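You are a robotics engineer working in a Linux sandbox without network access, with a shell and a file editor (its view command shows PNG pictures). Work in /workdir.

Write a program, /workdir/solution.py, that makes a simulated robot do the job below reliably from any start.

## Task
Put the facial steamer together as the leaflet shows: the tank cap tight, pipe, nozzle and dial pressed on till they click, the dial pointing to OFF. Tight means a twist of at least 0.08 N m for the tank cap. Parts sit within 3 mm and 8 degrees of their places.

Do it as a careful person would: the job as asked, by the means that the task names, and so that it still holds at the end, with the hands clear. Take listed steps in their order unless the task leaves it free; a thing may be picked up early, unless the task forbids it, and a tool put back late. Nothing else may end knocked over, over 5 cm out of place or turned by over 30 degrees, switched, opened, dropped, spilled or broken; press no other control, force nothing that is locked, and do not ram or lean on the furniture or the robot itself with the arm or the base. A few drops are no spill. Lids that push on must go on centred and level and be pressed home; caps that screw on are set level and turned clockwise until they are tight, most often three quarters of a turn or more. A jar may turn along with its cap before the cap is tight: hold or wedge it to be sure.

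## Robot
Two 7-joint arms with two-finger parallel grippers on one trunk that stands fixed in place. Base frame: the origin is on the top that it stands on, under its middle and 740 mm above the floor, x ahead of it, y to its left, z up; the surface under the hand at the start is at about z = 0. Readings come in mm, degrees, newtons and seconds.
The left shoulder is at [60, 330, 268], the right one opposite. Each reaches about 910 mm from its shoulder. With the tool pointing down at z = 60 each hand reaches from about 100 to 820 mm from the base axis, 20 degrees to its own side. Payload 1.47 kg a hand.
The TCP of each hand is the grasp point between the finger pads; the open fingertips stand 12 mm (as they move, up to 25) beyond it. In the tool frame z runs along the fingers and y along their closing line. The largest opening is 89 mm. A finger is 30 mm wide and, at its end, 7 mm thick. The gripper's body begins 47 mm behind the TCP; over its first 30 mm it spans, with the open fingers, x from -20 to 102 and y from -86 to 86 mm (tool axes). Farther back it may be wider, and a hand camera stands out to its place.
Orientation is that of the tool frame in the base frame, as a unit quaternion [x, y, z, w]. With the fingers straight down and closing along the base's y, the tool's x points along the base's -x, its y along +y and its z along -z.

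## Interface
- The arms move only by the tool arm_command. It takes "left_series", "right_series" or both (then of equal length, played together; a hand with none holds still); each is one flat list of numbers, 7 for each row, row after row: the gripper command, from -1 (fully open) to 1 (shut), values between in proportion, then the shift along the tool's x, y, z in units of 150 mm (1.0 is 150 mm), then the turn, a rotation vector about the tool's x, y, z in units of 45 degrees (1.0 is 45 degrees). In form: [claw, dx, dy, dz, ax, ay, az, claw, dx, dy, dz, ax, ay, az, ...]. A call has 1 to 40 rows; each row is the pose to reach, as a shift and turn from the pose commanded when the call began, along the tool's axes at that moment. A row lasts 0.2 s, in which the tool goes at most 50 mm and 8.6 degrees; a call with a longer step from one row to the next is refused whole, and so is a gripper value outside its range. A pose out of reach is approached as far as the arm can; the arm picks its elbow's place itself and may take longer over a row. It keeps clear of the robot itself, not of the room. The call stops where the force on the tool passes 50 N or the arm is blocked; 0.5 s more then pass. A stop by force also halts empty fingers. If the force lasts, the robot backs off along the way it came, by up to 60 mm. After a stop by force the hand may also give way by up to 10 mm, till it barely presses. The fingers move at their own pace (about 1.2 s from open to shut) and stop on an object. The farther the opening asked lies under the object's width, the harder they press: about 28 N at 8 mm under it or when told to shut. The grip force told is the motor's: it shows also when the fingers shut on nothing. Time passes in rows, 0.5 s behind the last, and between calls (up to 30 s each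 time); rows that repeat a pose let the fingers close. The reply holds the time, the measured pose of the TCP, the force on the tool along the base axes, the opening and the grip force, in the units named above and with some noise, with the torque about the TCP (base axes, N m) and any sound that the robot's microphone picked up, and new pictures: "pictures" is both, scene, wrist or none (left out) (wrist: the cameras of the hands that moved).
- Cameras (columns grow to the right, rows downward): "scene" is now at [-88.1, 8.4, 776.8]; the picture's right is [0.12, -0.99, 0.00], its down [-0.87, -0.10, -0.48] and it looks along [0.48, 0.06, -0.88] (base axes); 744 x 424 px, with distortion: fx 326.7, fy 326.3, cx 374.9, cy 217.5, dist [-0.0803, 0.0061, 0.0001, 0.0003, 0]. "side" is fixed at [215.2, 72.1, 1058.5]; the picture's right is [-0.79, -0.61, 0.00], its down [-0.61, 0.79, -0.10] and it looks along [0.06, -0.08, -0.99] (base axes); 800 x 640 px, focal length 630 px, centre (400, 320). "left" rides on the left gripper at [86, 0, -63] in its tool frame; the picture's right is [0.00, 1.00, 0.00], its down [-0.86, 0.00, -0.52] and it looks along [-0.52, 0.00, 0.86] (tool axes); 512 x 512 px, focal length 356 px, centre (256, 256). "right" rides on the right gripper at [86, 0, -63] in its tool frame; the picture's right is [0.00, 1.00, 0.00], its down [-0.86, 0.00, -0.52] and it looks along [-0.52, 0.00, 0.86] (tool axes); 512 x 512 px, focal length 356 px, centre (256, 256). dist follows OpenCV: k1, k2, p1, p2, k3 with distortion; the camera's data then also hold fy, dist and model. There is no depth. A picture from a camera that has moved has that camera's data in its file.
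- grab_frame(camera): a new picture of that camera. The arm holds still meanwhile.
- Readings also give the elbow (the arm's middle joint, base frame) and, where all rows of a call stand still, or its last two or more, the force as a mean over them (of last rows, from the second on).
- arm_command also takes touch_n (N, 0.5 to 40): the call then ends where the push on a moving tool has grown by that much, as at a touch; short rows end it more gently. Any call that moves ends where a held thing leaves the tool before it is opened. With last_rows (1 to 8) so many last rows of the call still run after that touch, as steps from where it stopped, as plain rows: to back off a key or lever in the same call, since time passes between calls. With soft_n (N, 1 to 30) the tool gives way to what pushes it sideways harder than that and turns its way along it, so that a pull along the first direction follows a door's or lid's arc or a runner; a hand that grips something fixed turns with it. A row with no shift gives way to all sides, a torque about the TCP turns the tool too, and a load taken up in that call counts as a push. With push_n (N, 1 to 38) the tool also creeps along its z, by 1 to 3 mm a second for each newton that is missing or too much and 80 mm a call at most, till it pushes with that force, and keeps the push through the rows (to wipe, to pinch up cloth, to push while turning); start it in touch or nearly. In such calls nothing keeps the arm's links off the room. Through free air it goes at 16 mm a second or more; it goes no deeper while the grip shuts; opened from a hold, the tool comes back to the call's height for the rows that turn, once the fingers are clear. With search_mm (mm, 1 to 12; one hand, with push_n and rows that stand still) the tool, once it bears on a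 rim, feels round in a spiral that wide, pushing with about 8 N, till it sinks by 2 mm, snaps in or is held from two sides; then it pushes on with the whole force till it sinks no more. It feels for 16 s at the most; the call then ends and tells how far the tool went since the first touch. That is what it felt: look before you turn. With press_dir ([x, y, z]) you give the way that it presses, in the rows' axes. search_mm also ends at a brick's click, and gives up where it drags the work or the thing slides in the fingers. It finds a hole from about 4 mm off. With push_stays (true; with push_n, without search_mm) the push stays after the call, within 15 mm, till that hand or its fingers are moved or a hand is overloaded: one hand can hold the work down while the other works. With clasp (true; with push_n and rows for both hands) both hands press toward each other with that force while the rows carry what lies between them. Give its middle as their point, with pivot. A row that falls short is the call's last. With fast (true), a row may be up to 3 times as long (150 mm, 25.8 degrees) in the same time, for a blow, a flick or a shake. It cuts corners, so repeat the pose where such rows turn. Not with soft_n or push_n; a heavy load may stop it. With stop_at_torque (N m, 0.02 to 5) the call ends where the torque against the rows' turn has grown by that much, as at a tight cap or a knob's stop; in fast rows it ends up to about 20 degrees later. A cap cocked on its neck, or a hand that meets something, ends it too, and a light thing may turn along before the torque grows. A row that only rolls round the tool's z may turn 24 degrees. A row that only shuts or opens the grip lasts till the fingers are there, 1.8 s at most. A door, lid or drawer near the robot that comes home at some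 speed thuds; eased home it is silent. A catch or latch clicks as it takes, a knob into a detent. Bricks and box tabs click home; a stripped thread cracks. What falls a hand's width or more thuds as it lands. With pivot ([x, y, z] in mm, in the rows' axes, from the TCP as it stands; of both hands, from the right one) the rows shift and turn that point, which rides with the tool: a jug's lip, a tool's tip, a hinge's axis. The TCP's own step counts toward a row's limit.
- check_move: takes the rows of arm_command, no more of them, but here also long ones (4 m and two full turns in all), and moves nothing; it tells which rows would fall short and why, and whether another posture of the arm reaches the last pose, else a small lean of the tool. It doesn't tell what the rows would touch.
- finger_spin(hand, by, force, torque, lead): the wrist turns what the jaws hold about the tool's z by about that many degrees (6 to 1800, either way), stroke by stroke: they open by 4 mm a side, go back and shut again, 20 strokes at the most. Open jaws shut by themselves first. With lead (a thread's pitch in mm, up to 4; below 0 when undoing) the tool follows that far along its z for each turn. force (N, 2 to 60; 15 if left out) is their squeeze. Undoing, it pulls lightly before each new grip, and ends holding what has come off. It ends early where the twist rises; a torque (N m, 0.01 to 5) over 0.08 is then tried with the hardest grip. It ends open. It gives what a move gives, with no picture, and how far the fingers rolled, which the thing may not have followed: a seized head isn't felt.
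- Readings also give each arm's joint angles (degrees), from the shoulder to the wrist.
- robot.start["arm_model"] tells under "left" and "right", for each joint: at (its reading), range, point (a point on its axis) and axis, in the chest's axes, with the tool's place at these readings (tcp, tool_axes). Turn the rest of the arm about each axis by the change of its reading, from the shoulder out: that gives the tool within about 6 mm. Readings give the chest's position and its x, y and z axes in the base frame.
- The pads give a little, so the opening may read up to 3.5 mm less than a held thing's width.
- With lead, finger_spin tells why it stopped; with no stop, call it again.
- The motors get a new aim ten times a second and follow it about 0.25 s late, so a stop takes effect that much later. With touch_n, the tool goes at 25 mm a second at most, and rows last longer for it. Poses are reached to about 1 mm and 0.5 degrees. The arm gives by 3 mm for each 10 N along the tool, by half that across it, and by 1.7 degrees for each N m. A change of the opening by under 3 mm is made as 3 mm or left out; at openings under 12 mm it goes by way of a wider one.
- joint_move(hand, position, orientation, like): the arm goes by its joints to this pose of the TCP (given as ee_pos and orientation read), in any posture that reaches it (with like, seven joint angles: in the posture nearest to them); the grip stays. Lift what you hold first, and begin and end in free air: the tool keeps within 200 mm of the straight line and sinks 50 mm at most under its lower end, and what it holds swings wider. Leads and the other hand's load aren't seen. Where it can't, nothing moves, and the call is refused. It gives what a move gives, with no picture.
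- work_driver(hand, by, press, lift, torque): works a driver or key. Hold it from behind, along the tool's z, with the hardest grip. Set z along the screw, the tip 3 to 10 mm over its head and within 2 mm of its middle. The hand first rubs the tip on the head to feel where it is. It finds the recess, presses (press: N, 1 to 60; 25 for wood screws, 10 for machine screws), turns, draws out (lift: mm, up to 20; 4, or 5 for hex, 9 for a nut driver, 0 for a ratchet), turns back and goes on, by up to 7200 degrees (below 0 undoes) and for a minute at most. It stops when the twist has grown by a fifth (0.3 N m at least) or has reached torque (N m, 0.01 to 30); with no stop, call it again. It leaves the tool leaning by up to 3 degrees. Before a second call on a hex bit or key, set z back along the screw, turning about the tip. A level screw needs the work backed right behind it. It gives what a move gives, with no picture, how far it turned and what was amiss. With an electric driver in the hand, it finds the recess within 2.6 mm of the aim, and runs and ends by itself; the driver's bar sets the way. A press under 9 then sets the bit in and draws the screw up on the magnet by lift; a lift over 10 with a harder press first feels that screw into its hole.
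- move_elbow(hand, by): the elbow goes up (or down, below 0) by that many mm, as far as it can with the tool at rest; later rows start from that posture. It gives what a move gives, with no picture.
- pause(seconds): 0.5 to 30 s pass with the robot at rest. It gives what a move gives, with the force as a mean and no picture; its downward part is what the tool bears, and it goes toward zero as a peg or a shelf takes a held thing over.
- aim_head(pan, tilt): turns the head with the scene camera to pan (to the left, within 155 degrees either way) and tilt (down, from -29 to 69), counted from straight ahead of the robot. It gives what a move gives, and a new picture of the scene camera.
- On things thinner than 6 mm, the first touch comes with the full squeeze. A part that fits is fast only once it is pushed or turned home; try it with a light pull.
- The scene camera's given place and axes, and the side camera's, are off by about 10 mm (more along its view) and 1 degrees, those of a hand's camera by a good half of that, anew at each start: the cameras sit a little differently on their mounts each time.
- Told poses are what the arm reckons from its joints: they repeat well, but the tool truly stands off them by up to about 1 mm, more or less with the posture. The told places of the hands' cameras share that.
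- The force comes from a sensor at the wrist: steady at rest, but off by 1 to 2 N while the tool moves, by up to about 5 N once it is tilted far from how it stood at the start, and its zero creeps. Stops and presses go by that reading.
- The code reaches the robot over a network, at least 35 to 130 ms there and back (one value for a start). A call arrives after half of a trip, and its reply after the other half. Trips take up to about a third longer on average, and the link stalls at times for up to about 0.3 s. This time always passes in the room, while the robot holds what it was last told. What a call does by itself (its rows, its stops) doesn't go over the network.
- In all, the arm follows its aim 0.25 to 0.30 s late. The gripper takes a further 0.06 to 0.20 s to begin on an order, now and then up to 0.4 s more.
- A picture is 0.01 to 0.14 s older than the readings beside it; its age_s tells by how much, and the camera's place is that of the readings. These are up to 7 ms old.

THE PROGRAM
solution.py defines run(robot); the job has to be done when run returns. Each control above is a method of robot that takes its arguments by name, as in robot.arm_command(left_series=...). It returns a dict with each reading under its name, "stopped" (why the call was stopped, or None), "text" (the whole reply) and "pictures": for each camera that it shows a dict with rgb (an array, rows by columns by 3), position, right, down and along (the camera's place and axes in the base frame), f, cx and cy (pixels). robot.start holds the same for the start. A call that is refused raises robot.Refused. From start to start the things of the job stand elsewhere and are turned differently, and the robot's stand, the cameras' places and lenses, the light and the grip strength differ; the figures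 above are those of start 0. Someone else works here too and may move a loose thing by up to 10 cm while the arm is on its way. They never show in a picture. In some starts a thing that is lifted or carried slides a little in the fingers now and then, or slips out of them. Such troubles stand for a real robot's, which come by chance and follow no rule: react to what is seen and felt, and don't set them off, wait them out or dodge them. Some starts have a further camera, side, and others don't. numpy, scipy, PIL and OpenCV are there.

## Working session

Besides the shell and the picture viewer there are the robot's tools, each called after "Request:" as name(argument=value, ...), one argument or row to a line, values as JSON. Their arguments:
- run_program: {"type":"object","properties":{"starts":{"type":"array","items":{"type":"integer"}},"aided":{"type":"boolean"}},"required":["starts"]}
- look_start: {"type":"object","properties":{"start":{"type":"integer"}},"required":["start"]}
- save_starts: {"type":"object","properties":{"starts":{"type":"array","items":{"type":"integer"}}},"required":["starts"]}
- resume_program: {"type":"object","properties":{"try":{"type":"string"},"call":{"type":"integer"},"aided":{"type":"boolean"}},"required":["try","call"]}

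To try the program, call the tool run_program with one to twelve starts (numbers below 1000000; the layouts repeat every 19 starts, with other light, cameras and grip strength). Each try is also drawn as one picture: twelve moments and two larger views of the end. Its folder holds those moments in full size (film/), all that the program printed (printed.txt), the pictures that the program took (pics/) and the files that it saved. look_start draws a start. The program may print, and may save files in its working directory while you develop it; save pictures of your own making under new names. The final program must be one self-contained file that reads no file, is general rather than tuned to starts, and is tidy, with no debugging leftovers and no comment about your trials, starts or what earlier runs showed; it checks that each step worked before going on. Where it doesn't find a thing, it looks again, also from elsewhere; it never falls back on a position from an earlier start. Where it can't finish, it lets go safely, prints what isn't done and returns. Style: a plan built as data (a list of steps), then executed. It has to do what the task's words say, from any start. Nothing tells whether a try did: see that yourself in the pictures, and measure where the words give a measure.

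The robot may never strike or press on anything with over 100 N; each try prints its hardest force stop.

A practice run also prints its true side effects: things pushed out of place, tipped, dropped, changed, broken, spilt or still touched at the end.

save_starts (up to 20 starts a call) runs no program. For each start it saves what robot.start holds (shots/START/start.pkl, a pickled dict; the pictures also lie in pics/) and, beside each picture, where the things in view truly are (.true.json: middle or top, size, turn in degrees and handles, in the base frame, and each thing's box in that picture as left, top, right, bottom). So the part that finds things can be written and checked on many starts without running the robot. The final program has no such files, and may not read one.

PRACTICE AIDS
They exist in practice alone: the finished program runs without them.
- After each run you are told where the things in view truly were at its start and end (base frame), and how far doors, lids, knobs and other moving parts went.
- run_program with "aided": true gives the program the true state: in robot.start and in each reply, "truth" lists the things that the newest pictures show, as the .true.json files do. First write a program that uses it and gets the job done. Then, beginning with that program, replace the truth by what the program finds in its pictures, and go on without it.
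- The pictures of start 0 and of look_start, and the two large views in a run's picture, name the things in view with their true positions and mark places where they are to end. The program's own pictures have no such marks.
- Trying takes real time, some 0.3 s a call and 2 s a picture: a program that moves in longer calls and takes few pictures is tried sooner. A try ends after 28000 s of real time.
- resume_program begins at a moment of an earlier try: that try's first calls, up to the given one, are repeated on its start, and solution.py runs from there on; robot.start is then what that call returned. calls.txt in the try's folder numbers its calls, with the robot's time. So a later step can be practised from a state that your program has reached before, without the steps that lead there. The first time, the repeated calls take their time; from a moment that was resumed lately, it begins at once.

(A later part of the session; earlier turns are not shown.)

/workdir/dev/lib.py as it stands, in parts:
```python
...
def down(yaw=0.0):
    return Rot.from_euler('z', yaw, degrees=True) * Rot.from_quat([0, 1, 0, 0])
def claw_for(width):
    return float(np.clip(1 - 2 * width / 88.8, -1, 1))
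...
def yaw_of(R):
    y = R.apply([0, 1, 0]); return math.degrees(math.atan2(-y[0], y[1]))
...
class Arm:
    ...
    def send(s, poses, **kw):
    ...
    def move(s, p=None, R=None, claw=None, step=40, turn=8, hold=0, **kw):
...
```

```bash
cd /workdir && ls -la . dev src runs && cat dev/lib.py
```

```text
.:
total 44
drwxr-xr-x  8 agent agent 4096 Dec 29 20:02 .
drwxr-xr-x 22 root  root  4096 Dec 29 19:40 ..
drwxr-xr-x  2 agent agent 4096 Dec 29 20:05 dev
drwxr-xr-x  2 agent agent 4096 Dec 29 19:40 pics
drwxr-xr-x 14 agent agent 4096 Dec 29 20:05 runs
drwxr-xr-x 21 agent agent 4096 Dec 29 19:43 shots
-rw-r--r--  1 agent agent 7759 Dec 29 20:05 solution.py
drwxr-xr-x  2 agent agent 4096 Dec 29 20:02 src
drwxr-xr-x  3 agent agent 4096 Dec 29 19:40 start0

dev:
total 14568
drwxr-xr-x 2 agent agent    4096 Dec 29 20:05 .
drwxr-xr-x 8 agent agent    4096 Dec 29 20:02 ..
-rw-r--r-- 1 agent agent 2125814 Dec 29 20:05 a.png
-rw-r--r-- 1 agent agent 2447170 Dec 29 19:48 b.png
-rw-r--r-- 1 agent agent 2349063 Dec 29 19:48 c.png
-rw-r--r-- 1 agent agent     600 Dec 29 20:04 cal0.pkl
-rw-r--r-- 1 agent agent     669 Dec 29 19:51 crop.py
-rw-r--r-- 1 agent agent     915 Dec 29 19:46 e1.py
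-rw-r--r-- 1 agent agent    1135 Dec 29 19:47 e2.py
-rw-r--r-- 1 agent agent    1116 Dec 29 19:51 e3.py
-rw-r--r-- 1 agent agent     967 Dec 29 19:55 e4.py
-rw-r--r-- 1 agent agent    1530 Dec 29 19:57 e5.py
-rw-r--r-- 1 agent agent    1312 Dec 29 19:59 e6.py
-rw-r--r-- 1 agent agent    3697 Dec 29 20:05 e7.py
-rw-r--r-- 1 agent agent    3693 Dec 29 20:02 geo1.py
-rw-r--r-- 1 agent agent    2725 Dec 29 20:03 geo2.py
-rw-r--r-- 1 agent agent     860 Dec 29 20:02 geo3.py
-rw-r--r-- 1 agent agent    1723 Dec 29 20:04 geo4.py
-rw-r--r-- 1 agent agent    1838 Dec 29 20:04 geo5.py
-rw-r--r-- 1 agent agent     964 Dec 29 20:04 geo6.py
-rw-r--r-- 1 agent agent    4181 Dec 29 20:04 geo7.py
-rw-r--r-- 1 agent agent    4062 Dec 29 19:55 lib.py
-rw-r--r-- 1 agent agent 2641365 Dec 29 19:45 m0.png
-rw-r--r-- 1 agent agent 2585615 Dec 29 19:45 m1.png
-rw-r--r-- 1 agent agent 2663191 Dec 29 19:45 m2.png
-rw-r--r-- 1 agent agent     756 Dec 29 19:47 mont.py
-rw-r--r-- 1 agent agent     688 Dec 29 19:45 tab.py
-rw-r--r-- 1 agent agent    1389 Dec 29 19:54 vz.py

runs:
total 56
drwxr-xr-x 14 agent agent 4096 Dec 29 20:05 .
drwxr-xr-x  8 agent agent 4096 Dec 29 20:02 ..
drwxr-xr-x  4 agent agent 4096 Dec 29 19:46 002_start0
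drwxr-xr-x  4 agent agent 4096 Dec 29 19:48 003_start0
drwxr-xr-x  4 agent agent 4096 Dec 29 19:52 004_start0
drwxr-xr-x  4 agent agent 4096 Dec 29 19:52 004_start14
drwxr-xr-x  4 agent agent 4096 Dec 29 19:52 004_start2
drwxr-xr-x  4 agent agent 4096 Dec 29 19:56 005_start14
drwxr-xr-x  4 agent agent 4096 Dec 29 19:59 006_start10
drwxr-xr-x  4 agent agent 4096 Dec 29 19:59 006_start13
drwxr-xr-x  4 agent agent 4096 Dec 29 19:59 006_start16
drwxr-xr-x  4 agent agent 4096 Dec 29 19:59 006_start3
drwxr-xr-x  4 agent agent 4096 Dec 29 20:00 007_start10
drwxr-xr-x  4 agent agent 4096 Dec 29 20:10 008_start3

src:
total 16
drwxr-xr-x 2 agent agent 4096 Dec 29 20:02 .
drwxr-xr-x 8 agent agent 4096 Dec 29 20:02 ..
-rw-r--r-- 1 agent agent 7328 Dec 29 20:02 a_geom.py
import math, time, pickle
import numpy as np
import cv2
from scipy.spatial.transform import Rotation as Rot
np.set_printoptions(precision=1, suppress=True, linewidth=200)

def down(yaw=0.0):
    return Rot.from_euler('z', yaw, degrees=True) * Rot.from_quat([0, 1, 0, 0])
def claw_for(width):
    return float(np.clip(1 - 2 * width / 88.8, -1, 1))
def wrap(a): return (a + 180) % 360 - 180
def yaw_of(R):
    y = R.apply([0, 1, 0]); return math.degrees(math.atan2(-y[0], y[1]))
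LOG = []
class Arm:
    def __init__(s, robot, side):
        s.r, s.side = robot, side
        s.base = np.array([60, 330 if side == 'left' else -330, 0.])
        s.take(robot.start)
        s.claw = claw_for(s.w)
        s.p, s.R = s.mp.copy(), s.mR
    def take(s, rep):
        s.rep = rep
        s.mp = np.array(rep[s.side + '_ee_pos'], float)
        s.mR = Rot.from_quat(rep[s.side + '_orientation'])
        s.F = np.array(rep.get(s.side + '_mean force', rep[s.side + '_force']), float)
        s.T = np.array(rep[s.side + '_ft_torque'], float)
        s.w = rep[s.side + '_width']
        s.q = np.array(rep[s.side + '_joint angles'])
    def radial(s, p): return math.degrees(math.atan2(p[1] - s.base[1], p[0] - s.base[0]))
    def rel(s, p, R): return wrap(yaw_of(R) - s.radial(p) - 180)
    def facing(s, p, rel): return down(rel + 180 + s.radial(p))
    def rows(s, poses):
        out = []
        for c, p, R in poses:
            out += [c, *(s.R.inv().apply(np.asarray(p) - s.p) / 150), *((s.R.inv() * R).as_rotvec(degrees=True) / 45)]
        return [float(x) for x in out]
    def send(s, poses, **kw):
        rep = s.r.arm_command(**{s.side + '_series': s.rows(poses)}, **kw)
        s.take(rep)
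        s.claw = poses[-1][0]
        s.p, s.R = np.array(poses[-1][1], float), poses[-1][2]
        s.err = s.mp - s.p
        if rep['stopped'] or kw.get('push_n') or kw.get('soft_n') or np.linalg.norm(s.err) > 2 or (s.mR * s.R.inv()).magnitude() > .03:
            s.p, s.R = s.mp.copy(), s.mR
        return rep
    def path(s, p, R, step=40, turn=8):
        a0, a1 = s.radial(s.p), s.radial(p)
        r0, r1 = np.hypot(*(s.p - s.base)[:2]), np.hypot(*(p - s.base)[:2])
        e0, e1 = s.rel(s.p, s.R), s.rel(p, R)
        l0, l1 = [(down(yaw_of(Q)).inv() * Q).as_rotvec(degrees=True) for Q in (s.R, R)]
        n = max(1, math.ceil(math.hypot(np.linalg.norm([r1 - r0, p[2] - s.p[2]]), math.radians(a1 - a0) * max(r0, r1)) / step),
                math.ceil((abs(e1 + a1 - e0 - a0) + np.linalg.norm(l1 - l0)) / turn))
        out = []
        for t in np.arange(1, n + 1) / n:
            a, r = a0 + t * (a1 - a0), r0 + t * (r1 - r0)
            q = s.base + [r * math.cos(math.radians(a)), r * math.sin(math.radians(a)), s.p[2] + t * (p[2] - s.p[2])]
            out.append((q, down(a + 180 + e0 + t * (e1 - e0)) * Rot.from_rotvec(l0 + t * (l1 - l0), degrees=True)))
        return out
    def move(s, p=None, R=None, claw=None, step=40, turn=8, hold=0, **kw):
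        p = s.p if p is None else np.array(p, float)
        R = s.R if R is None else R
        claw = s.claw if claw is None else claw
        poses = [(claw, q, Q) for q, Q in s.path(p, R, step, turn)]
        poses += [poses[-1]] * hold
        while poses:
            rep = s.send(poses[:20], **(kw if len(poses) <= 20 else {k: v for k, v in kw.items() if k != 'pictures'}))
            poses = poses[20:]
            if rep['stopped']: break
        return rep
    def shot(s, tag, p=None, R=None, claw=None, hold=1):
        rep = s.move(p, R, claw, hold=hold, pictures='wrist')
        LOG.append((tag, s.side, rep))
        return rep
    def cam_pose(s, target, dist, yaw, pitch):
        along = np.array([math.cos(math.radians(pitch)) * math.cos(math.radians(yaw)), math.cos(math.radians(pitch)) * math.sin(math.radians(yaw)), -math.sin(math.radians(pitch))])
        R = down(yaw) * Rot.from_euler('y', -(58.9 - pitch), degrees=True)
        cam = np.array(target) - along * dist
        return cam - R.apply([86, 0, -63]), R
def save():
    pickle.dump(LOG, open('log.pkl', 'wb'))
```

```bash
cd /workdir && cat src/a_geom.py && cat dev/e7.py
```

```text
import math
from dataclasses import dataclass, field

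import cv2
import numpy as np
from scipy.ndimage import map_coordinates
from scipy.optimize import least_squares
from scipy.spatial.transform import Rotation


# ----------------------------------------------------------------------------
# Poses: 4 x 4 matrices, in mm and degrees
# ----------------------------------------------------------------------------

def pose(shift=(0, 0, 0), turn=(0, 0, 0)):
    """The pose with this shift and this rotation vector."""
    matrix = np.eye(4)
    matrix[:3, :3] = Rotation.from_rotvec(np.array(turn, float), degrees=True).as_matrix()
    matrix[:3, 3] = shift
    return matrix


def upright(x, y, z, yaw=0.0):
    return pose((x, y, z), (0, 0, yaw))


def inverse(matrix):
    return np.linalg.inv(matrix)


def apply(matrix, points):
    return np.asarray(points, float) @ matrix[:3, :3].T + matrix[:3, 3]


def shifted(matrix, shift):
    """The pose moved along the base axes."""
    return pose(shift) @ matrix


def turn_of(matrix):
    return Rotation.from_matrix(matrix[:3, :3]).as_rotvec(degrees=True)


def bearing(vector):
    return math.degrees(math.atan2(vector[1], vector[0]))


def heading(angle):
    return np.array([math.cos(math.radians(angle)), math.sin(math.radians(angle)), 0.0])


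def wrap(angle):
    return (angle + 180.0) % 360.0 - 180.0


def tilt_of(matrix):
    """How far the pose's z axis leans from straight up."""
    return math.degrees(math.acos(np.clip(matrix[2, 2], -1, 1)))


def gap(a, b):
    """The level distance between two poses."""
    return float(np.linalg.norm(a[:2, 3] - b[:2, 3]))


# ----------------------------------------------------------------------------
# Solids
# ----------------------------------------------------------------------------

class Turned:
    """A solid of revolution about its z axis, from a list of (radius, height) corners.

    tints names the colour of each face between two corners; one name stands for all.
    """

    def __init__(self, corners, tints, place=None):
        self.corners = np.array(corners, float)
        self.tints = [tints] * (len(corners) - 1) if isinstance(tints, str) else list(tints)
        self.place = np.eye(4) if place is None else place

    def hit(self, eye, rays):
        """For each ray, the depth of the first face that it meets, and that face's number."""
        (r0, z0), (r1, z1) = self.corners[:-1].T, self.corners[1:].T
        flat = z0 == z1
        rise = np.where(flat, 1.0, z1 - z0)
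        slope = (r1 - r0) / rise
        dx, dy, dz = (rays[:, [k]] for k in range(3))
        start, growth = r0 + slope * (eye[2] - z0), slope * dz
        a = dx * dx + dy * dy - growth * growth
        b = eye[0] * dx + eye[1] * dy - start * growth
        c = eye[0] ** 2 + eye[1] ** 2 - start * start
        with np.errstate(invalid="ignore", divide="ignore"):
            root = np.sqrt(b * b - a * c)
            depth = np.full(a.shape, np.inf)
            for t in ((-b - root) / a, (-b + root) / a):
                share = (eye[2] + t * dz - z0) / rise
                depth = np.where((share >= 0) & (share <= 1) & (t > 0) & (t < depth), t, depth)
            t = (z0 - eye[2]) / dz
            radius = np.hypot(eye[0] + t * dx, eye[1] + t * dy)
            on_ring = (radius >= np.minimum(r0, r1)) & (radius <= np.maximum(r0, r1)) & (t > 0)
        depth = np.where(flat, np.where(on_ring, t, np.inf), depth)
        return depth.min(axis=1), depth.argmin(axis=1)

    def lines(self, eye, spacing):
        """Points and directions along the rims and along the flanks as seen from the eye."""
        points, directions = [], []
        for radius, height in self.corners:
            if radius > 0:
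                count = max(12, round(2 * math.pi * radius / spacing))
                angle = np.arange(count) * 2 * math.pi / count
                cos, sin = np.cos(angle), np.sin(angle)
                points.append(np.c_[radius * cos, radius * sin, np.full(count, height)])
                directions.append(np.c_[-sin, cos, 0 * cos])
        for (r0, z0), (r1, z1) in zip(self.corners[:-1], self.corners[1:]):
            if z0 == z1:
                continue
            cosine = (r0 + (r1 - r0) / (z1 - z0) * (eye[2] - z0)) / max(math.hypot(*eye[:2]), 1e-6)
            if abs(cosine) < 1:
                for sign in (-1, 1):
                    out = heading(bearing(eye) + sign * math.degrees(math.acos(cosine)))
                    line = segment(out * r0 + (0, 0, z0), out * r1 + (0, 0, z1), spacing)
                    points.append(line[0])
                    directions.append(line[1])
        return np.vstack(points), np.vstack(directions)

    def distance(self, points):
        """How far the points lie outside the cylinder round this solid."""
        low, high = self.corners[:, 1].min(), self.corners[:, 1].max()
        radial = np.hypot(points[..., 0], points[..., 1]) - self.corners[:, 0].max()
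        axial = np.maximum(low - points[..., 2], points[..., 2] - high)
        return np.hypot(np.maximum(radial, 0), np.maximum(axial, 0)) + np.minimum(np.maximum(radial, axial), 0)


class Box:
    """A block between two opposite corners."""

    def __init__(self, low, high, tint="other", place=None):
        self.low, self.high = np.minimum(low, high).astype(float), np.maximum(low, high).astype(float)
        self.tints = [tint]
        self.place = np.eye(4) if place is None else place

    def hit(self, eye, rays):
        with np.errstate(invalid="ignore", divide="ignore"):
            t0, t1 = (self.low - eye) / rays, (self.high - eye) / rays
        near, far = np.minimum(t0, t1).max(axis=1), np.maximum(t0, t1).min(axis=1)
        return np.where((near <= far) & (near > 0), near, np.inf), np.zeros(len(rays), int)

    def lines(self, eye, spacing):
        corners = [np.where(np.array([k & 1, k & 2, k & 4]) > 0, self.high, self.low) for k in range(8)]
        pieces = [segment(corners[k], corners[k | bit], spacing)
                  for k in range(8) for bit in (1, 2, 4) if not k & bit]
        return np.vstack([p[0] for p in pieces]), np.vstack([p[1] for p in pieces])

    def distance(self, points):
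        beyond = np.maximum(self.low - points, points - self.high)
        return np.linalg.norm(np.maximum(beyond, 0), axis=-1) + np.minimum(beyond.max(axis=-1), 0)


def segment(start, end, spacing):
    """Evenly spread points between two points, with the direction at each."""
    length = np.linalg.norm(end - start)
    count = max(1, round(length / spacing))
    share = (np.arange(count)[:, None] + 0.5) / count
    return start + share * (end - start), np.tile((end - start) / length, (count, 1))


def placed(solids, where):
    """The solids of a thing, each with its pose in the base frame."""
    return [(solid, where @ solid.place) for solid in solids]


def cast(scene, eye, rays):
    """For each ray, the depth and the tint of what it meets first in the scene."""
    depth, tint = np.full(len(rays), np.inf), np.full(len(rays), "", dtype="U8")
    for solid, where in scene:
        back = inverse(where)
        found, face = solid.hit(apply(back, eye), rays @ back[:3, :3].T)
        nearer = found < depth
        depth[nearer], tint[nearer] = found[nearer], np.array(solid.tints)[face[nearer]]
    return depth, tint
def tip(w): return float(np.interp(w,[0,12,24,36,52,70,89],[24.4,25.3,25.2,24.6,22.7,18.5,12.3]))
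def run(robot):
    L, R = Arm(robot, 'left'), Arm(robot, 'right')
    T = {t['name']: t for t in robot.start['truth']}
    def upd(rep):
        for t in rep['truth']: T[t['name']] = t
    def pos(n): return np.array(T[n]['centre'])
    def tr(*ns):
        upd(robot.grab_frame(camera='side'))
        print('   truth', [(n, T[n]['centre'], T[n]['yaw'], T[n]['tilt'], T[n]['foot_top_z']) for n in ns])
    def say(A, tag, rep):
        extra = [l for l in rep['text'].split('\n') if not l.startswith(('left', 'right', 'chest', 'head', 't:'))]
        print(tag, 't', rep['t'], A.mp, round(yaw_of(A.mR), 1), 'F', A.F, 'T', A.T.tolist(), 'w', A.w, rep[A.side + '_finger_force'], extra)
    def on_body(x, y):
        b = T['steamer body']; return np.array(b['centre']) * [1, 1, 0] + Rot.from_euler('z', b['yaw'], degrees=True).apply([x, y, 0])
    for A in (L, R): A.move([A.p[0], A.p[1], 330])
    park = {L: np.array([290, 400, 330.]), R: np.array([290, -450, 330.])}
    for A in (L, R): A.move(park[A], A.facing(park[A], 0))
    def pick(A, n, w, h, yaw, off=np.zeros(3)):
        c = pos(n) + off
        A.move([c[0], c[1], 200], down(yaw), claw_for(min(88, w + 20)))
        upd(A.shot(n + ' pre', [c[0], c[1], T[n]['foot_top_z'][1] + 55])); c = pos(n) + off
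        A.move([c[0], c[1], 4 + h + tip(w)], step=15)
        say(A, n + ' grip', A.shot(n + ' grip', claw=claw_for(max(0, w - 10)), hold=5))
        say(A, n + ' lift', A.shot(n + ' held', [c[0], c[1], 250]))
        return h + tip(w)
    def setdown(A, n, xy, mouth, hz, yaw, force):
        A.move([xy[0], xy[1], 260], down(yaw))
        A.shot(n + ' over', [xy[0], xy[1], mouth + 25 + hz])
        A.move([xy[0], xy[1], mouth + 4 + hz]); z = A.p[2]
        say(A, n + ' touch', A.move([xy[0], xy[1], z - 45], step=3, touch_n=4)); print('   bottom at', A.mp[2] - hz)
        if force:
            say(A, n + ' push', A.send([(A.claw, A.p, A.R)] * 10, push_n=force)); print('   bottom at', A.mp[2] - hz)
    def release(A, n, w):
        say(A, n + ' open', A.move(claw=claw_for(w + 9), hold=3))
        A.shot(n + ' done', A.p + [0, 0, 50]); A.move([A.p[0], A.p[1], 260]); tr(n)
    well = on_body(-42, 22)
    hz = pick(L, 'charcoal filter', 16, 19, 90); setdown(L, 'charcoal filter', well, 53, hz, 120, 0); release(L, 'charcoal filter', 16)
    hz = pick(L, 'water tank', 52, 50, 180); setdown(L, 'water tank', well, 63, hz, 120, 8); release(L, 'water tank', 52)
    hz = pick(L, 'tank cap', 36, 4, 180); setdown(L, 'tank cap', well, 143, hz, 270, 6); tr('tank cap', 'water tank')
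    for k in range(9):
        poses = [(L.claw, L.p, L.R * Rot.from_euler('z', 6 * (i + 1), degrees=True)) for i in range(5)]
        say(L, 'turn', L.send(poses, push_n=6, stop_at_torque=0.3)); tr('tank cap', 'water tank')
    release(L, 'tank cap', 36)
    L.move(park[L], L.facing(park[L], 0))
    sock = on_body(44, 22); by = T['steamer body']['yaw']
    hz = pick(R, 'steam pipe', 30, 87, -180); setdown(R, 'steam pipe', sock, 62, hz, -150, 30); release(R, 'steam pipe', 30)
    hz = pick(R, 'aroma basket', 29, 18, -180); setdown(R, 'aroma basket', sock, 145, hz, -150, 0); release(R, 'aroma basket', 29)
    hz = pick(R, 'aroma wick', 12, 25, -90); setdown(R, 'aroma wick', sock, 157, hz, -150, 0); release(R, 'aroma wick', 12)
    ny = T['swivel nozzle']['yaw']
    hz = pick(R, 'swivel nozzle', 40, 25, ny - 90, Rot.from_euler('z', ny, degrees=True).apply([0, 9, 0])); R.move(R.p + [0, 0, 20]); setdown(R, 'swivel nozzle', sock, 170, hz, by - 90, 30); release(R, 'swivel nozzle', 40)
    R.move(park[R], R.facing(park[R], 0))
    save()
```

```bash
cd /workdir && cat runs/008_start3/printed.txt | cut -c1-260; cat runs/008_start3/calls.txt | cut -c1-150 | head -130
```

```text
charcoal filter grip t 23.2 [294.4 306.9  48.1] 90.0 F [-0.1  0.2 -0.4] T [-0.03, -0.02, 0.0] w 16.1 21.3 []
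charcoal filter lift t 25.2 [294.4 307.2 249.9] 90.2 F [-0.1  0.  -0.6] T [0.0, -0.01, 0.0] w 16.1 21.8 []
charcoal filter touch t 31.0 [268.1  82.9  95.1] 120.0 F [ 0.2  0.7 -0.2] T [0.01, 0.0, 0.01] w 16.1 22.3 ["stopped in row 4 (left hand): the force on the tool changed by as much as was asked; the commanded pose now lies on the row's line, as far along as the 
   bottom at 50.83333333333333
charcoal filter open t 32.6 [268.1  82.9  95.1] 120.0 F [-0.1 -0.1 -0.4] T [0.0, -0.02, 0.0] w 24.9 0.1 []
   truth [('charcoal filter', [268.0, 83.0, 66.0], -61.0, 1, [51.0, 81.0])]
water tank grip t 43.2 [284.4 371.8  76.8] -179.8 F [-0.1 -0.3 -0.1] T [0.05, -0.01, 0.0] w 51.9 24.3 []
water tank lift t 45.0 [283.9 372.1 250. ] -179.8 F [-0.4  0.1 -0.9] T [-0.02, -0.06, 0.0] w 51.9 24.8 []
water tank touch t 51.4 [267.4  83.6 132.1] 120.3 F [ 0.3  0.6 -0.5] T [0.03, 0.06, -0.01] w 51.7 23.9 ["stopped in row 4 (left hand): the force on the tool changed by as much as was asked; the commanded pose now lies on the row's line, as far along as the too
   bottom at 59.39999999999999
water tank push t 54.0 [268.   83.3 118.2] 120.3 F [-1.2  2.7  4. ] T [0.17, 0.11, 0.01] w 51.7 24.4 []
   bottom at 45.5
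water tank open t 56.2 [267.8  83.3 118.2] 120.3 F [ 0.  -0.3 -0.4] T [0.03, 0.01, 0.0] w 60.5 0.0 []
   truth [('water tank', [268.0, 83.0, 94.0], -154.0, 0, [45.0, 143.0])]
tank cap grip t 66.9 [227.6 240.1  36.6] 179.7 F [-0.7 -4.2 13.9] T [-0.4, -0.03, -0.03] w 36.1 24.3 []
tank cap lift t 68.9 [224.8 239.6 245.6] 179.7 F [-0.1 -0.3 -0.6] T [0.04, -0.02, 0.0] w 36.1 24.2 []
tank cap touch t 75.4 [268.5  83.5 169.2] -89.8 F [ 0.1 -0.6  0.2] T [0.05, -0.03, 0.0] w 36.1 23.8 ["stopped in row 4 (left hand): the force on the tool changed by as much as was asked; the commanded pose now lies on the row's line, as far along as the tool g
   bottom at 140.6
tank cap push t 78.0 [268.6  83.  169.1] -89.8 F [-0.8  0.6  5.8] T [0.04, -0.09, 0.0] w 36.1 23.8 []
   bottom at 140.5
   truth [('tank cap', [269.0, 82.0, 145.0], 1.0, 1, [136.0, 154.0]), ('water tank', [268.0, 83.0, 94.0], -154.0, 1, [45.0, 144.0])]
turn t 79.7 [269.6  82.9 168.7] -119.8 F [0.8 0.3 4.9] T [0.08, -0.16, 0.01] w 36.1 23.9 []
   truth [('tank cap', [269.0, 82.0, 145.0], -29.0, 1, [136.0, 154.0]), ('water tank', [269.0, 83.0, 94.0], -156.0, 1, [45.0, 144.0])]
turn t 81.3 [269.6  82.9 168.4] -149.7 F [-0.2  1.2  5.1] T [-0.08, -0.02, 0.02] w 36.1 23.6 []
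   truth [('tank cap', [269.0, 83.0, 144.0], -59.0, 0, [136.0, 153.0]), ('water tank', [269.0, 83.0, 94.0], -157.0, 0, [45.0, 143.0])]
turn t 83.0 [269.4  82.4 167.9] -179.8 F [-0.5  1.2  5.8] T [-0.03, 0.05, 0.01] w 36.1 23.9 []
   truth [('tank cap', [269.0, 82.0, 144.0], -89.0, 0, [135.0, 153.0]), ('water tank', [269.0, 83.0, 94.0], -157.0, 0, [45.0, 143.0])]
turn t 84.7 [269.1  82.6 167.6] 150.5 F [ 0.  -0.6  4.7] T [-0.04, 0.07, 0.01] w 36.1 23.5 []
   truth [('tank cap', [268.0, 83.0, 144.0], -119.0, 0, [135.0, 152.0]), ('water tank', [269.0, 83.0, 94.0], -157.0, 0, [45.0, 143.0])]
turn t 86.4 [269.1  82.4 167.3] 120.7 F [-0.6 -0.3  5. ] T [-0.07, 0.1, 0.01] w 36.1 23.8 []
   truth [('tank cap', [268.0, 83.0, 144.0], -149.0, 0, [135.0, 152.0]), ('water tank', [269.0, 83.0, 94.0], -157.0, 0, [45.0, 143.0])]
turn t 88.1 [269.1  82.5 167. ] 90.2 F [-2.7  1.4  8.6] T [0.04, 0.15, 0.02] w 36.1 24.4 []
   truth [('tank cap', [269.0, 83.0, 143.0], -179.0, 0, [135.0, 152.0]), ('water tank', [269.0, 83.0, 94.0], -157.0, 0, [45.0, 143.0])]
turn t 89.8 [268.5  83.  167.2] 60.3 F [-1.7 -0.5  5.9] T [0.17, 0.27, 0.03] w 36.1 23.7 []
   truth [('tank cap', [269.0, 83.0, 143.0], 151.0, 0, [134.0, 152.0]), ('water tank', [269.0, 83.0, 94.0], -157.0, 0, [45.0, 143.0])]
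turn t 91.5 [268.5  82.9 166.9] 30.4 F [-1.8  1.3  6.6] T [0.23, 0.02, 0.02] w 36.1 23.9 []
   truth [('tank cap', [269.0, 83.0, 143.0], 121.0, 0, [134.0, 151.0]), ('water tank', [269.0, 83.0, 94.0], -157.0, 0, [45.0, 143.0])]
turn t 93.1 [268.3  83.1 166.7] 0.5 F [-0.5  1.3  6.1] T [0.18, -0.01, 0.02] w 36.1 23.5 []
   truth [('tank cap', [269.0, 83.0, 143.0], 91.0, 0, [134.0, 151.0]), ('water tank', [269.0, 83.0, 94.0], -157.0, 0, [45.0, 143.0])]
tank cap open t 95.4 [268.1  83.3 166.7] 0.5 F [-0.1 -0.6 -0.3] T [0.09, -0.05, 0.0] w 44.9 0.0 []
   truth [('tank cap', [269.0, 83.0, 143.0], 91.0, 0, [134.0, 151.0])]
steam pipe grip t 110.4 [ 275.  -354.6  116.5] -179.9 F [-0.1 -0.   0.3] T [0.02, 0.0, 0.01] w 29.9 24.9 []
steam pipe lift t 112.0 [ 275.  -354.6  250.9] -179.9 F [-0.2 -0.3 -0.7] T [0.04, -0.03, 0.01] w 29.9 24.9 []
steam pipe touch t 119.3 [268.9  -3.4 158.4] -149.8 F [0.  0.1 0.7] T [0.05, 0.03, 0.01] w 29.9 25.0 ["stopped in row 9 (right hand): the force on the tool changed by as much as was asked; the commanded pose now lies on the row's line, as far along as the tool
   bottom at 46.5
steam pipe push t 121.9 [270.2  -1.6 156.1] -149.7 F [-6.4 -6.9 25.6] T [-0.23, 0.12, 0.01] w 29.9 25.5 ['heard: snap']
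   bottom at 44.19999999999999
steam pipe open t 124.6 [268.7  -2.6 156.1] -149.7 F [-0.1 -0.1  0.1] T [0.01, 0.02, 0.01] w 38.7 0.0 []
   truth [('steam pipe', [269.0, -2.0, 95.0], -62.0, 0, [45.0, 145.0])]
aroma basket grip t 133.7 [ 216.  -192.8   46.4] -179.8 F [ 0.2 -0.2  0.2] T [0.04, 0.03, 0.01] w 28.8 25.2 []
aroma basket lift t 135.7 [ 216.1 -194.2  249.5] -179.8 F [ 0.2 -0.2  0.1] T [0.02, 0.02, 0.01] w 28.8 24.8 []
aroma basket touch t 142.4 [267.9  -2.6 169.4] -149.9 F [-0.1 -0.1  0.7] T [0.01, 0.01, 0.01] w 28.8 24.6 ["stopped in row 10 (right hand): the force on the tool changed by as much as was asked; the commanded pose now lies on the row's line, as far along as th
   bottom at 126.45
aroma basket open t 144.2 [267.9  -2.6 169.4] -149.9 F [ 0.  -0.1  0.1] T [0.0, 0.01, 0.01] w 38.1 0.1 []
   truth [('aroma basket', [269.0, -3.0, 141.0], -63.0, 0, [127.0, 155.0])]
aroma wick grip t 153.7 [ 285.7 -201.3   53.6] -90.0 F [-0.1 -0.1  0.3] T [0.0, -0.01, 0.01] w 12.1 24.4 []
aroma wick lift t 155.5 [ 285.9 -201.8  249.4] -90.0 F [ 0.  -0.2  0.1] T [0.02, 0.0, 0.01] w 12.1 24.4 []
aroma wick touch t 162.6 [267.8  -3.6 180. ] -150.0 F [-0.1 -0.4  1.2] T [0.04, 0.03, 0.01] w 12.1 24.5 ["stopped in row 12 (right hand): the force on the tool changed by as much as was asked; the commanded pose now lies on the row's line, as far along as the 
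   bottom at 129.7
aroma wick open t 164.2 [267.8  -3.6 180.2] -150.0 F [ 0.2 -0.2  0.8] T [0.02, 0.01, 0.01] w 20.9 0.0 []
   truth [('aroma wick', [269.0, -3.0, 149.0], -152.0, 0, [130.0, 167.0])]
swivel nozzle grip t 174.1 [ 278.3 -270.    53.1] -161.9 F [ 0.1 -0.2  0. ] T [0.04, 0.02, 0.01] w 40.0 25.6 []
swivel nozzle lift t 175.9 [ 277.9 -270.3  250. ] -161.9 F [ 0.1 -0.1 -0.2] T [0.01, 0.0, 0.01] w 40.0 26.1 []
swivel nozzle touch t 185.9 [268.7  -2.5 189.2] 179.8 F [ 0.5 -0.7  0.2] T [0.01, -0.03, 0.01] w 40.0 25.3 ["stopped in row 14 (right hand): the force on the tool changed by as much as was asked; the commanded pose now lies on the row's line, as far along as t
   bottom at 140.075
swivel nozzle push t 188.5 [270.6  -2.4 172. ] 179.8 F [-3.4 -6.5 19.4] T [-0.23, 0.11, 0.0] w 40.0 26.5 ['heard: snap']
   bottom at 122.875
swivel nozzle open t 190.9 [270.6  -2.6 172. ] 179.8 F [-0.1 -0.3 -0.1] T [0.03, 0.0, 0.01] w 48.8 0.0 []
   truth [('swivel nozzle', [260.0, -2.0, 168.0], -90.0, 0, [131.0, 205.0])]
1 1.0 s arm_command
2 2.0 s arm_command
3 6.8 s arm_command
4 8.4 s arm_command
5 13.0 s arm_command
6 14.8 s arm_command
7 18.2 s arm_command
8 19.6 s arm_command
9 20.8 s arm_command
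10 23.2 s arm_command
11 25.2 s arm_command
12 27.2 s arm_command
13 28.9 s arm_command
14 29.7 s arm_command
15 31.0 s arm_command
16 32.6 s arm_command
17 33.8 s arm_command
18 35.0 s arm_command
19 35.1 s grab_frame
20 37.5 s arm_command
21 38.8 s arm_command
22 40.6 s arm_command
23 43.2 s arm_command
24 45.0 s arm_command
25 47.5 s arm_command
26 49.0 s arm_command
27 49.9 s arm_command
28 51.4 s arm_command
29 54.0 s arm_command
30 56.2 s arm_command
31 57.4 s arm_command
32 58.6 s arm_command
33 58.7 s grab_frame
34 60.9 s arm_command
35 62.8 s arm_command
36 64.5 s arm_command
37 66.9 s arm_command
38 68.9 s arm_command
39 72.0 s arm_command
40 73.2 s arm_command
41 74.0 s arm_command
42 75.4 s arm_command
43 78.0 s arm_command
44 78.0 s grab_frame
45 79.7 s arm_command
46 79.7 s grab_frame
47 81.3 s arm_command
48 81.4 s grab_frame
49 83.0 s arm_command
50 83.1 s grab_frame
51 84.7 s arm_command
52 84.8 s grab_frame
53 86.4 s arm_command
54 86.4 s grab_frame
55 88.1 s arm_command
56 88.1 s grab_frame
57 89.8 s arm_command
58 89.8 s grab_frame
59 91.5 s arm_command
60 91.5 s grab_frame
61 93.1 s arm_command
62 93.2 s grab_frame
63 95.4 s arm_command
64 96.6 s arm_command
65 97.7 s arm_command
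66 97.7 s grab_frame
67 102.3 s arm_command
68 104.0 s arm_command
69 105.5 s arm_command
70 106.8 s arm_command
71 108.0 s arm_command
72 110.4 s arm_command
73 112.0 s arm_command
74 115.0 s arm_command
75 116.2 s arm_command
76 117.0 s arm_command
77 119.3 s arm_command
78 121.9 s arm_command
79 124.6 s arm_command
80 125.8 s arm_command
81 126.8 s arm_command
82 126.8 s grab_frame
83 128.7 s arm_command
84 130.1 s arm_command
85 131.3 s arm_command
86 133.7 s arm_command
87 135.7 s arm_command
88 137.7 s arm_command
89 139.0 s arm_command
90 139.8 s arm_command
91 142.4 s arm_command
92 144.2 s arm_command
93 145.4 s arm_command
94 146.4 s arm_command
95 146.4 s grab_frame
96 148.7 s arm_command
97 150.1 s arm_command
98 151.3 s arm_command
99 153.7 s arm_command
100 155.5 s arm_command
101 157.7 s arm_command
102 158.7 s arm_command
103 159.5 s arm_command
104 162.6 s arm_command
105 164.2 s arm_command
106 165.4 s arm_command
107 166.2 s arm_command
108 166.3 s grab_frame
109 168.7 s arm_command
110 169.9 s arm_command
111 171.7 s arm_command
112 174.1 s arm_command
113 175.9 s arm_command
114 176.8 s arm_command
115 179.9 s arm_command
116 181.8 s arm_command
117 182.6 s arm_command
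118 185.9 s arm_command
119 188.5 s arm_command
120 190.9 s arm_command
121 192.1 s arm_command
122 193.1 s arm_command
123 193.2 s grab_frame
124 196.8 s arm_command
```

View /workdir/runs/008_start3/film.png

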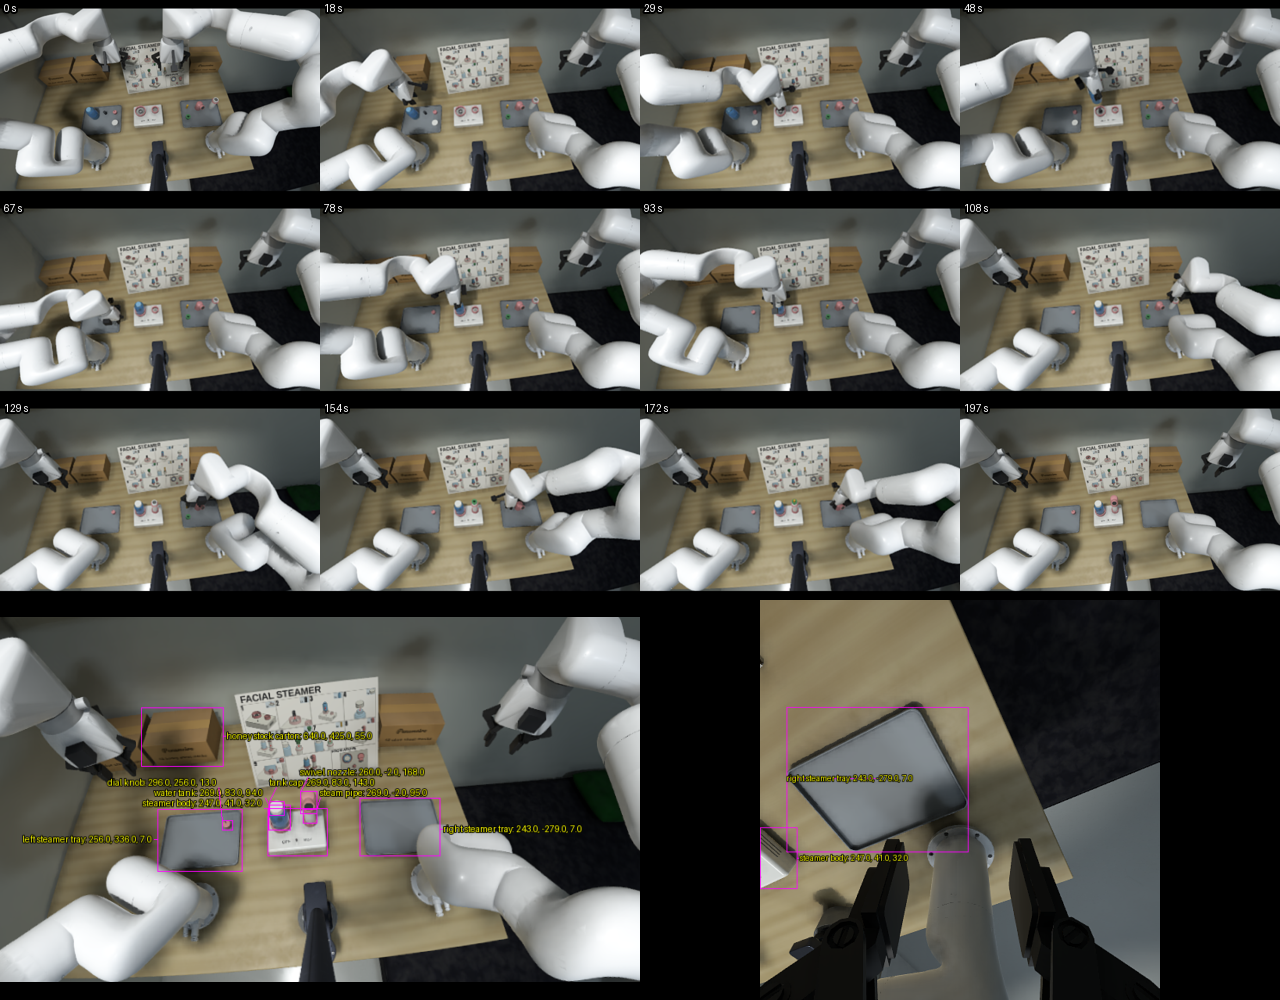

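```bash
cd /workdir && cat > dev/e8.py <<'EOF'
def run(robot):
    L = Arm(robot, 'left')
    L.claw = claw_for(26)
    T = {}
    def tr(*ns):
        for t in robot.grab_frame(camera='side')['truth']: T[t['name']] = t
        print('   truth', [(n[:9], T[n]['centre'], T[n]['yaw'], T[n]['tilt'], T[n]['foot_top_z']) for n in ns if n in T])
    def say(A, tag, rep):
        extra = [l for l in rep['text'].split('\n') if not l.startswith(('left', 'right', 'chest', 'head', 't:'))]
        print(tag, 't', rep['t'], A.mp, round(yaw_of(A.mR), 1), 'F', A.F, 'T', A.T.tolist(), 'w', A.w, rep[A.side + '_finger_force'], [e[:120] for e in extra])
    tr('tank cap', 'water tank', 'steamer body')
    L.move(claw=claw_for(50), hold=3)
    L.move(R=down(270), turn=20)
    L.move(claw=-0 + claw_for(20), hold=5)
    for k in range(9):
        poses = [(L.claw, L.p, L.R * Rot.from_euler('z', 6 * (i + 1), degrees=True)) for i in range(5)] 
        poses += [poses[-1]] * 2
        rep = L.send(poses, push_n=6, stop_at_torque=0.25)
        say(L, 'turn', rep); tr('tank cap', 'water tank')
        if rep['stopped']: break
    say(L, 'pause', L.move(hold=4)); tr('tank cap', 'water tank', 'steamer body')
EOF
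cat dev/lib.py dev/e8.py > solution.py
```

```text
(no output)
```

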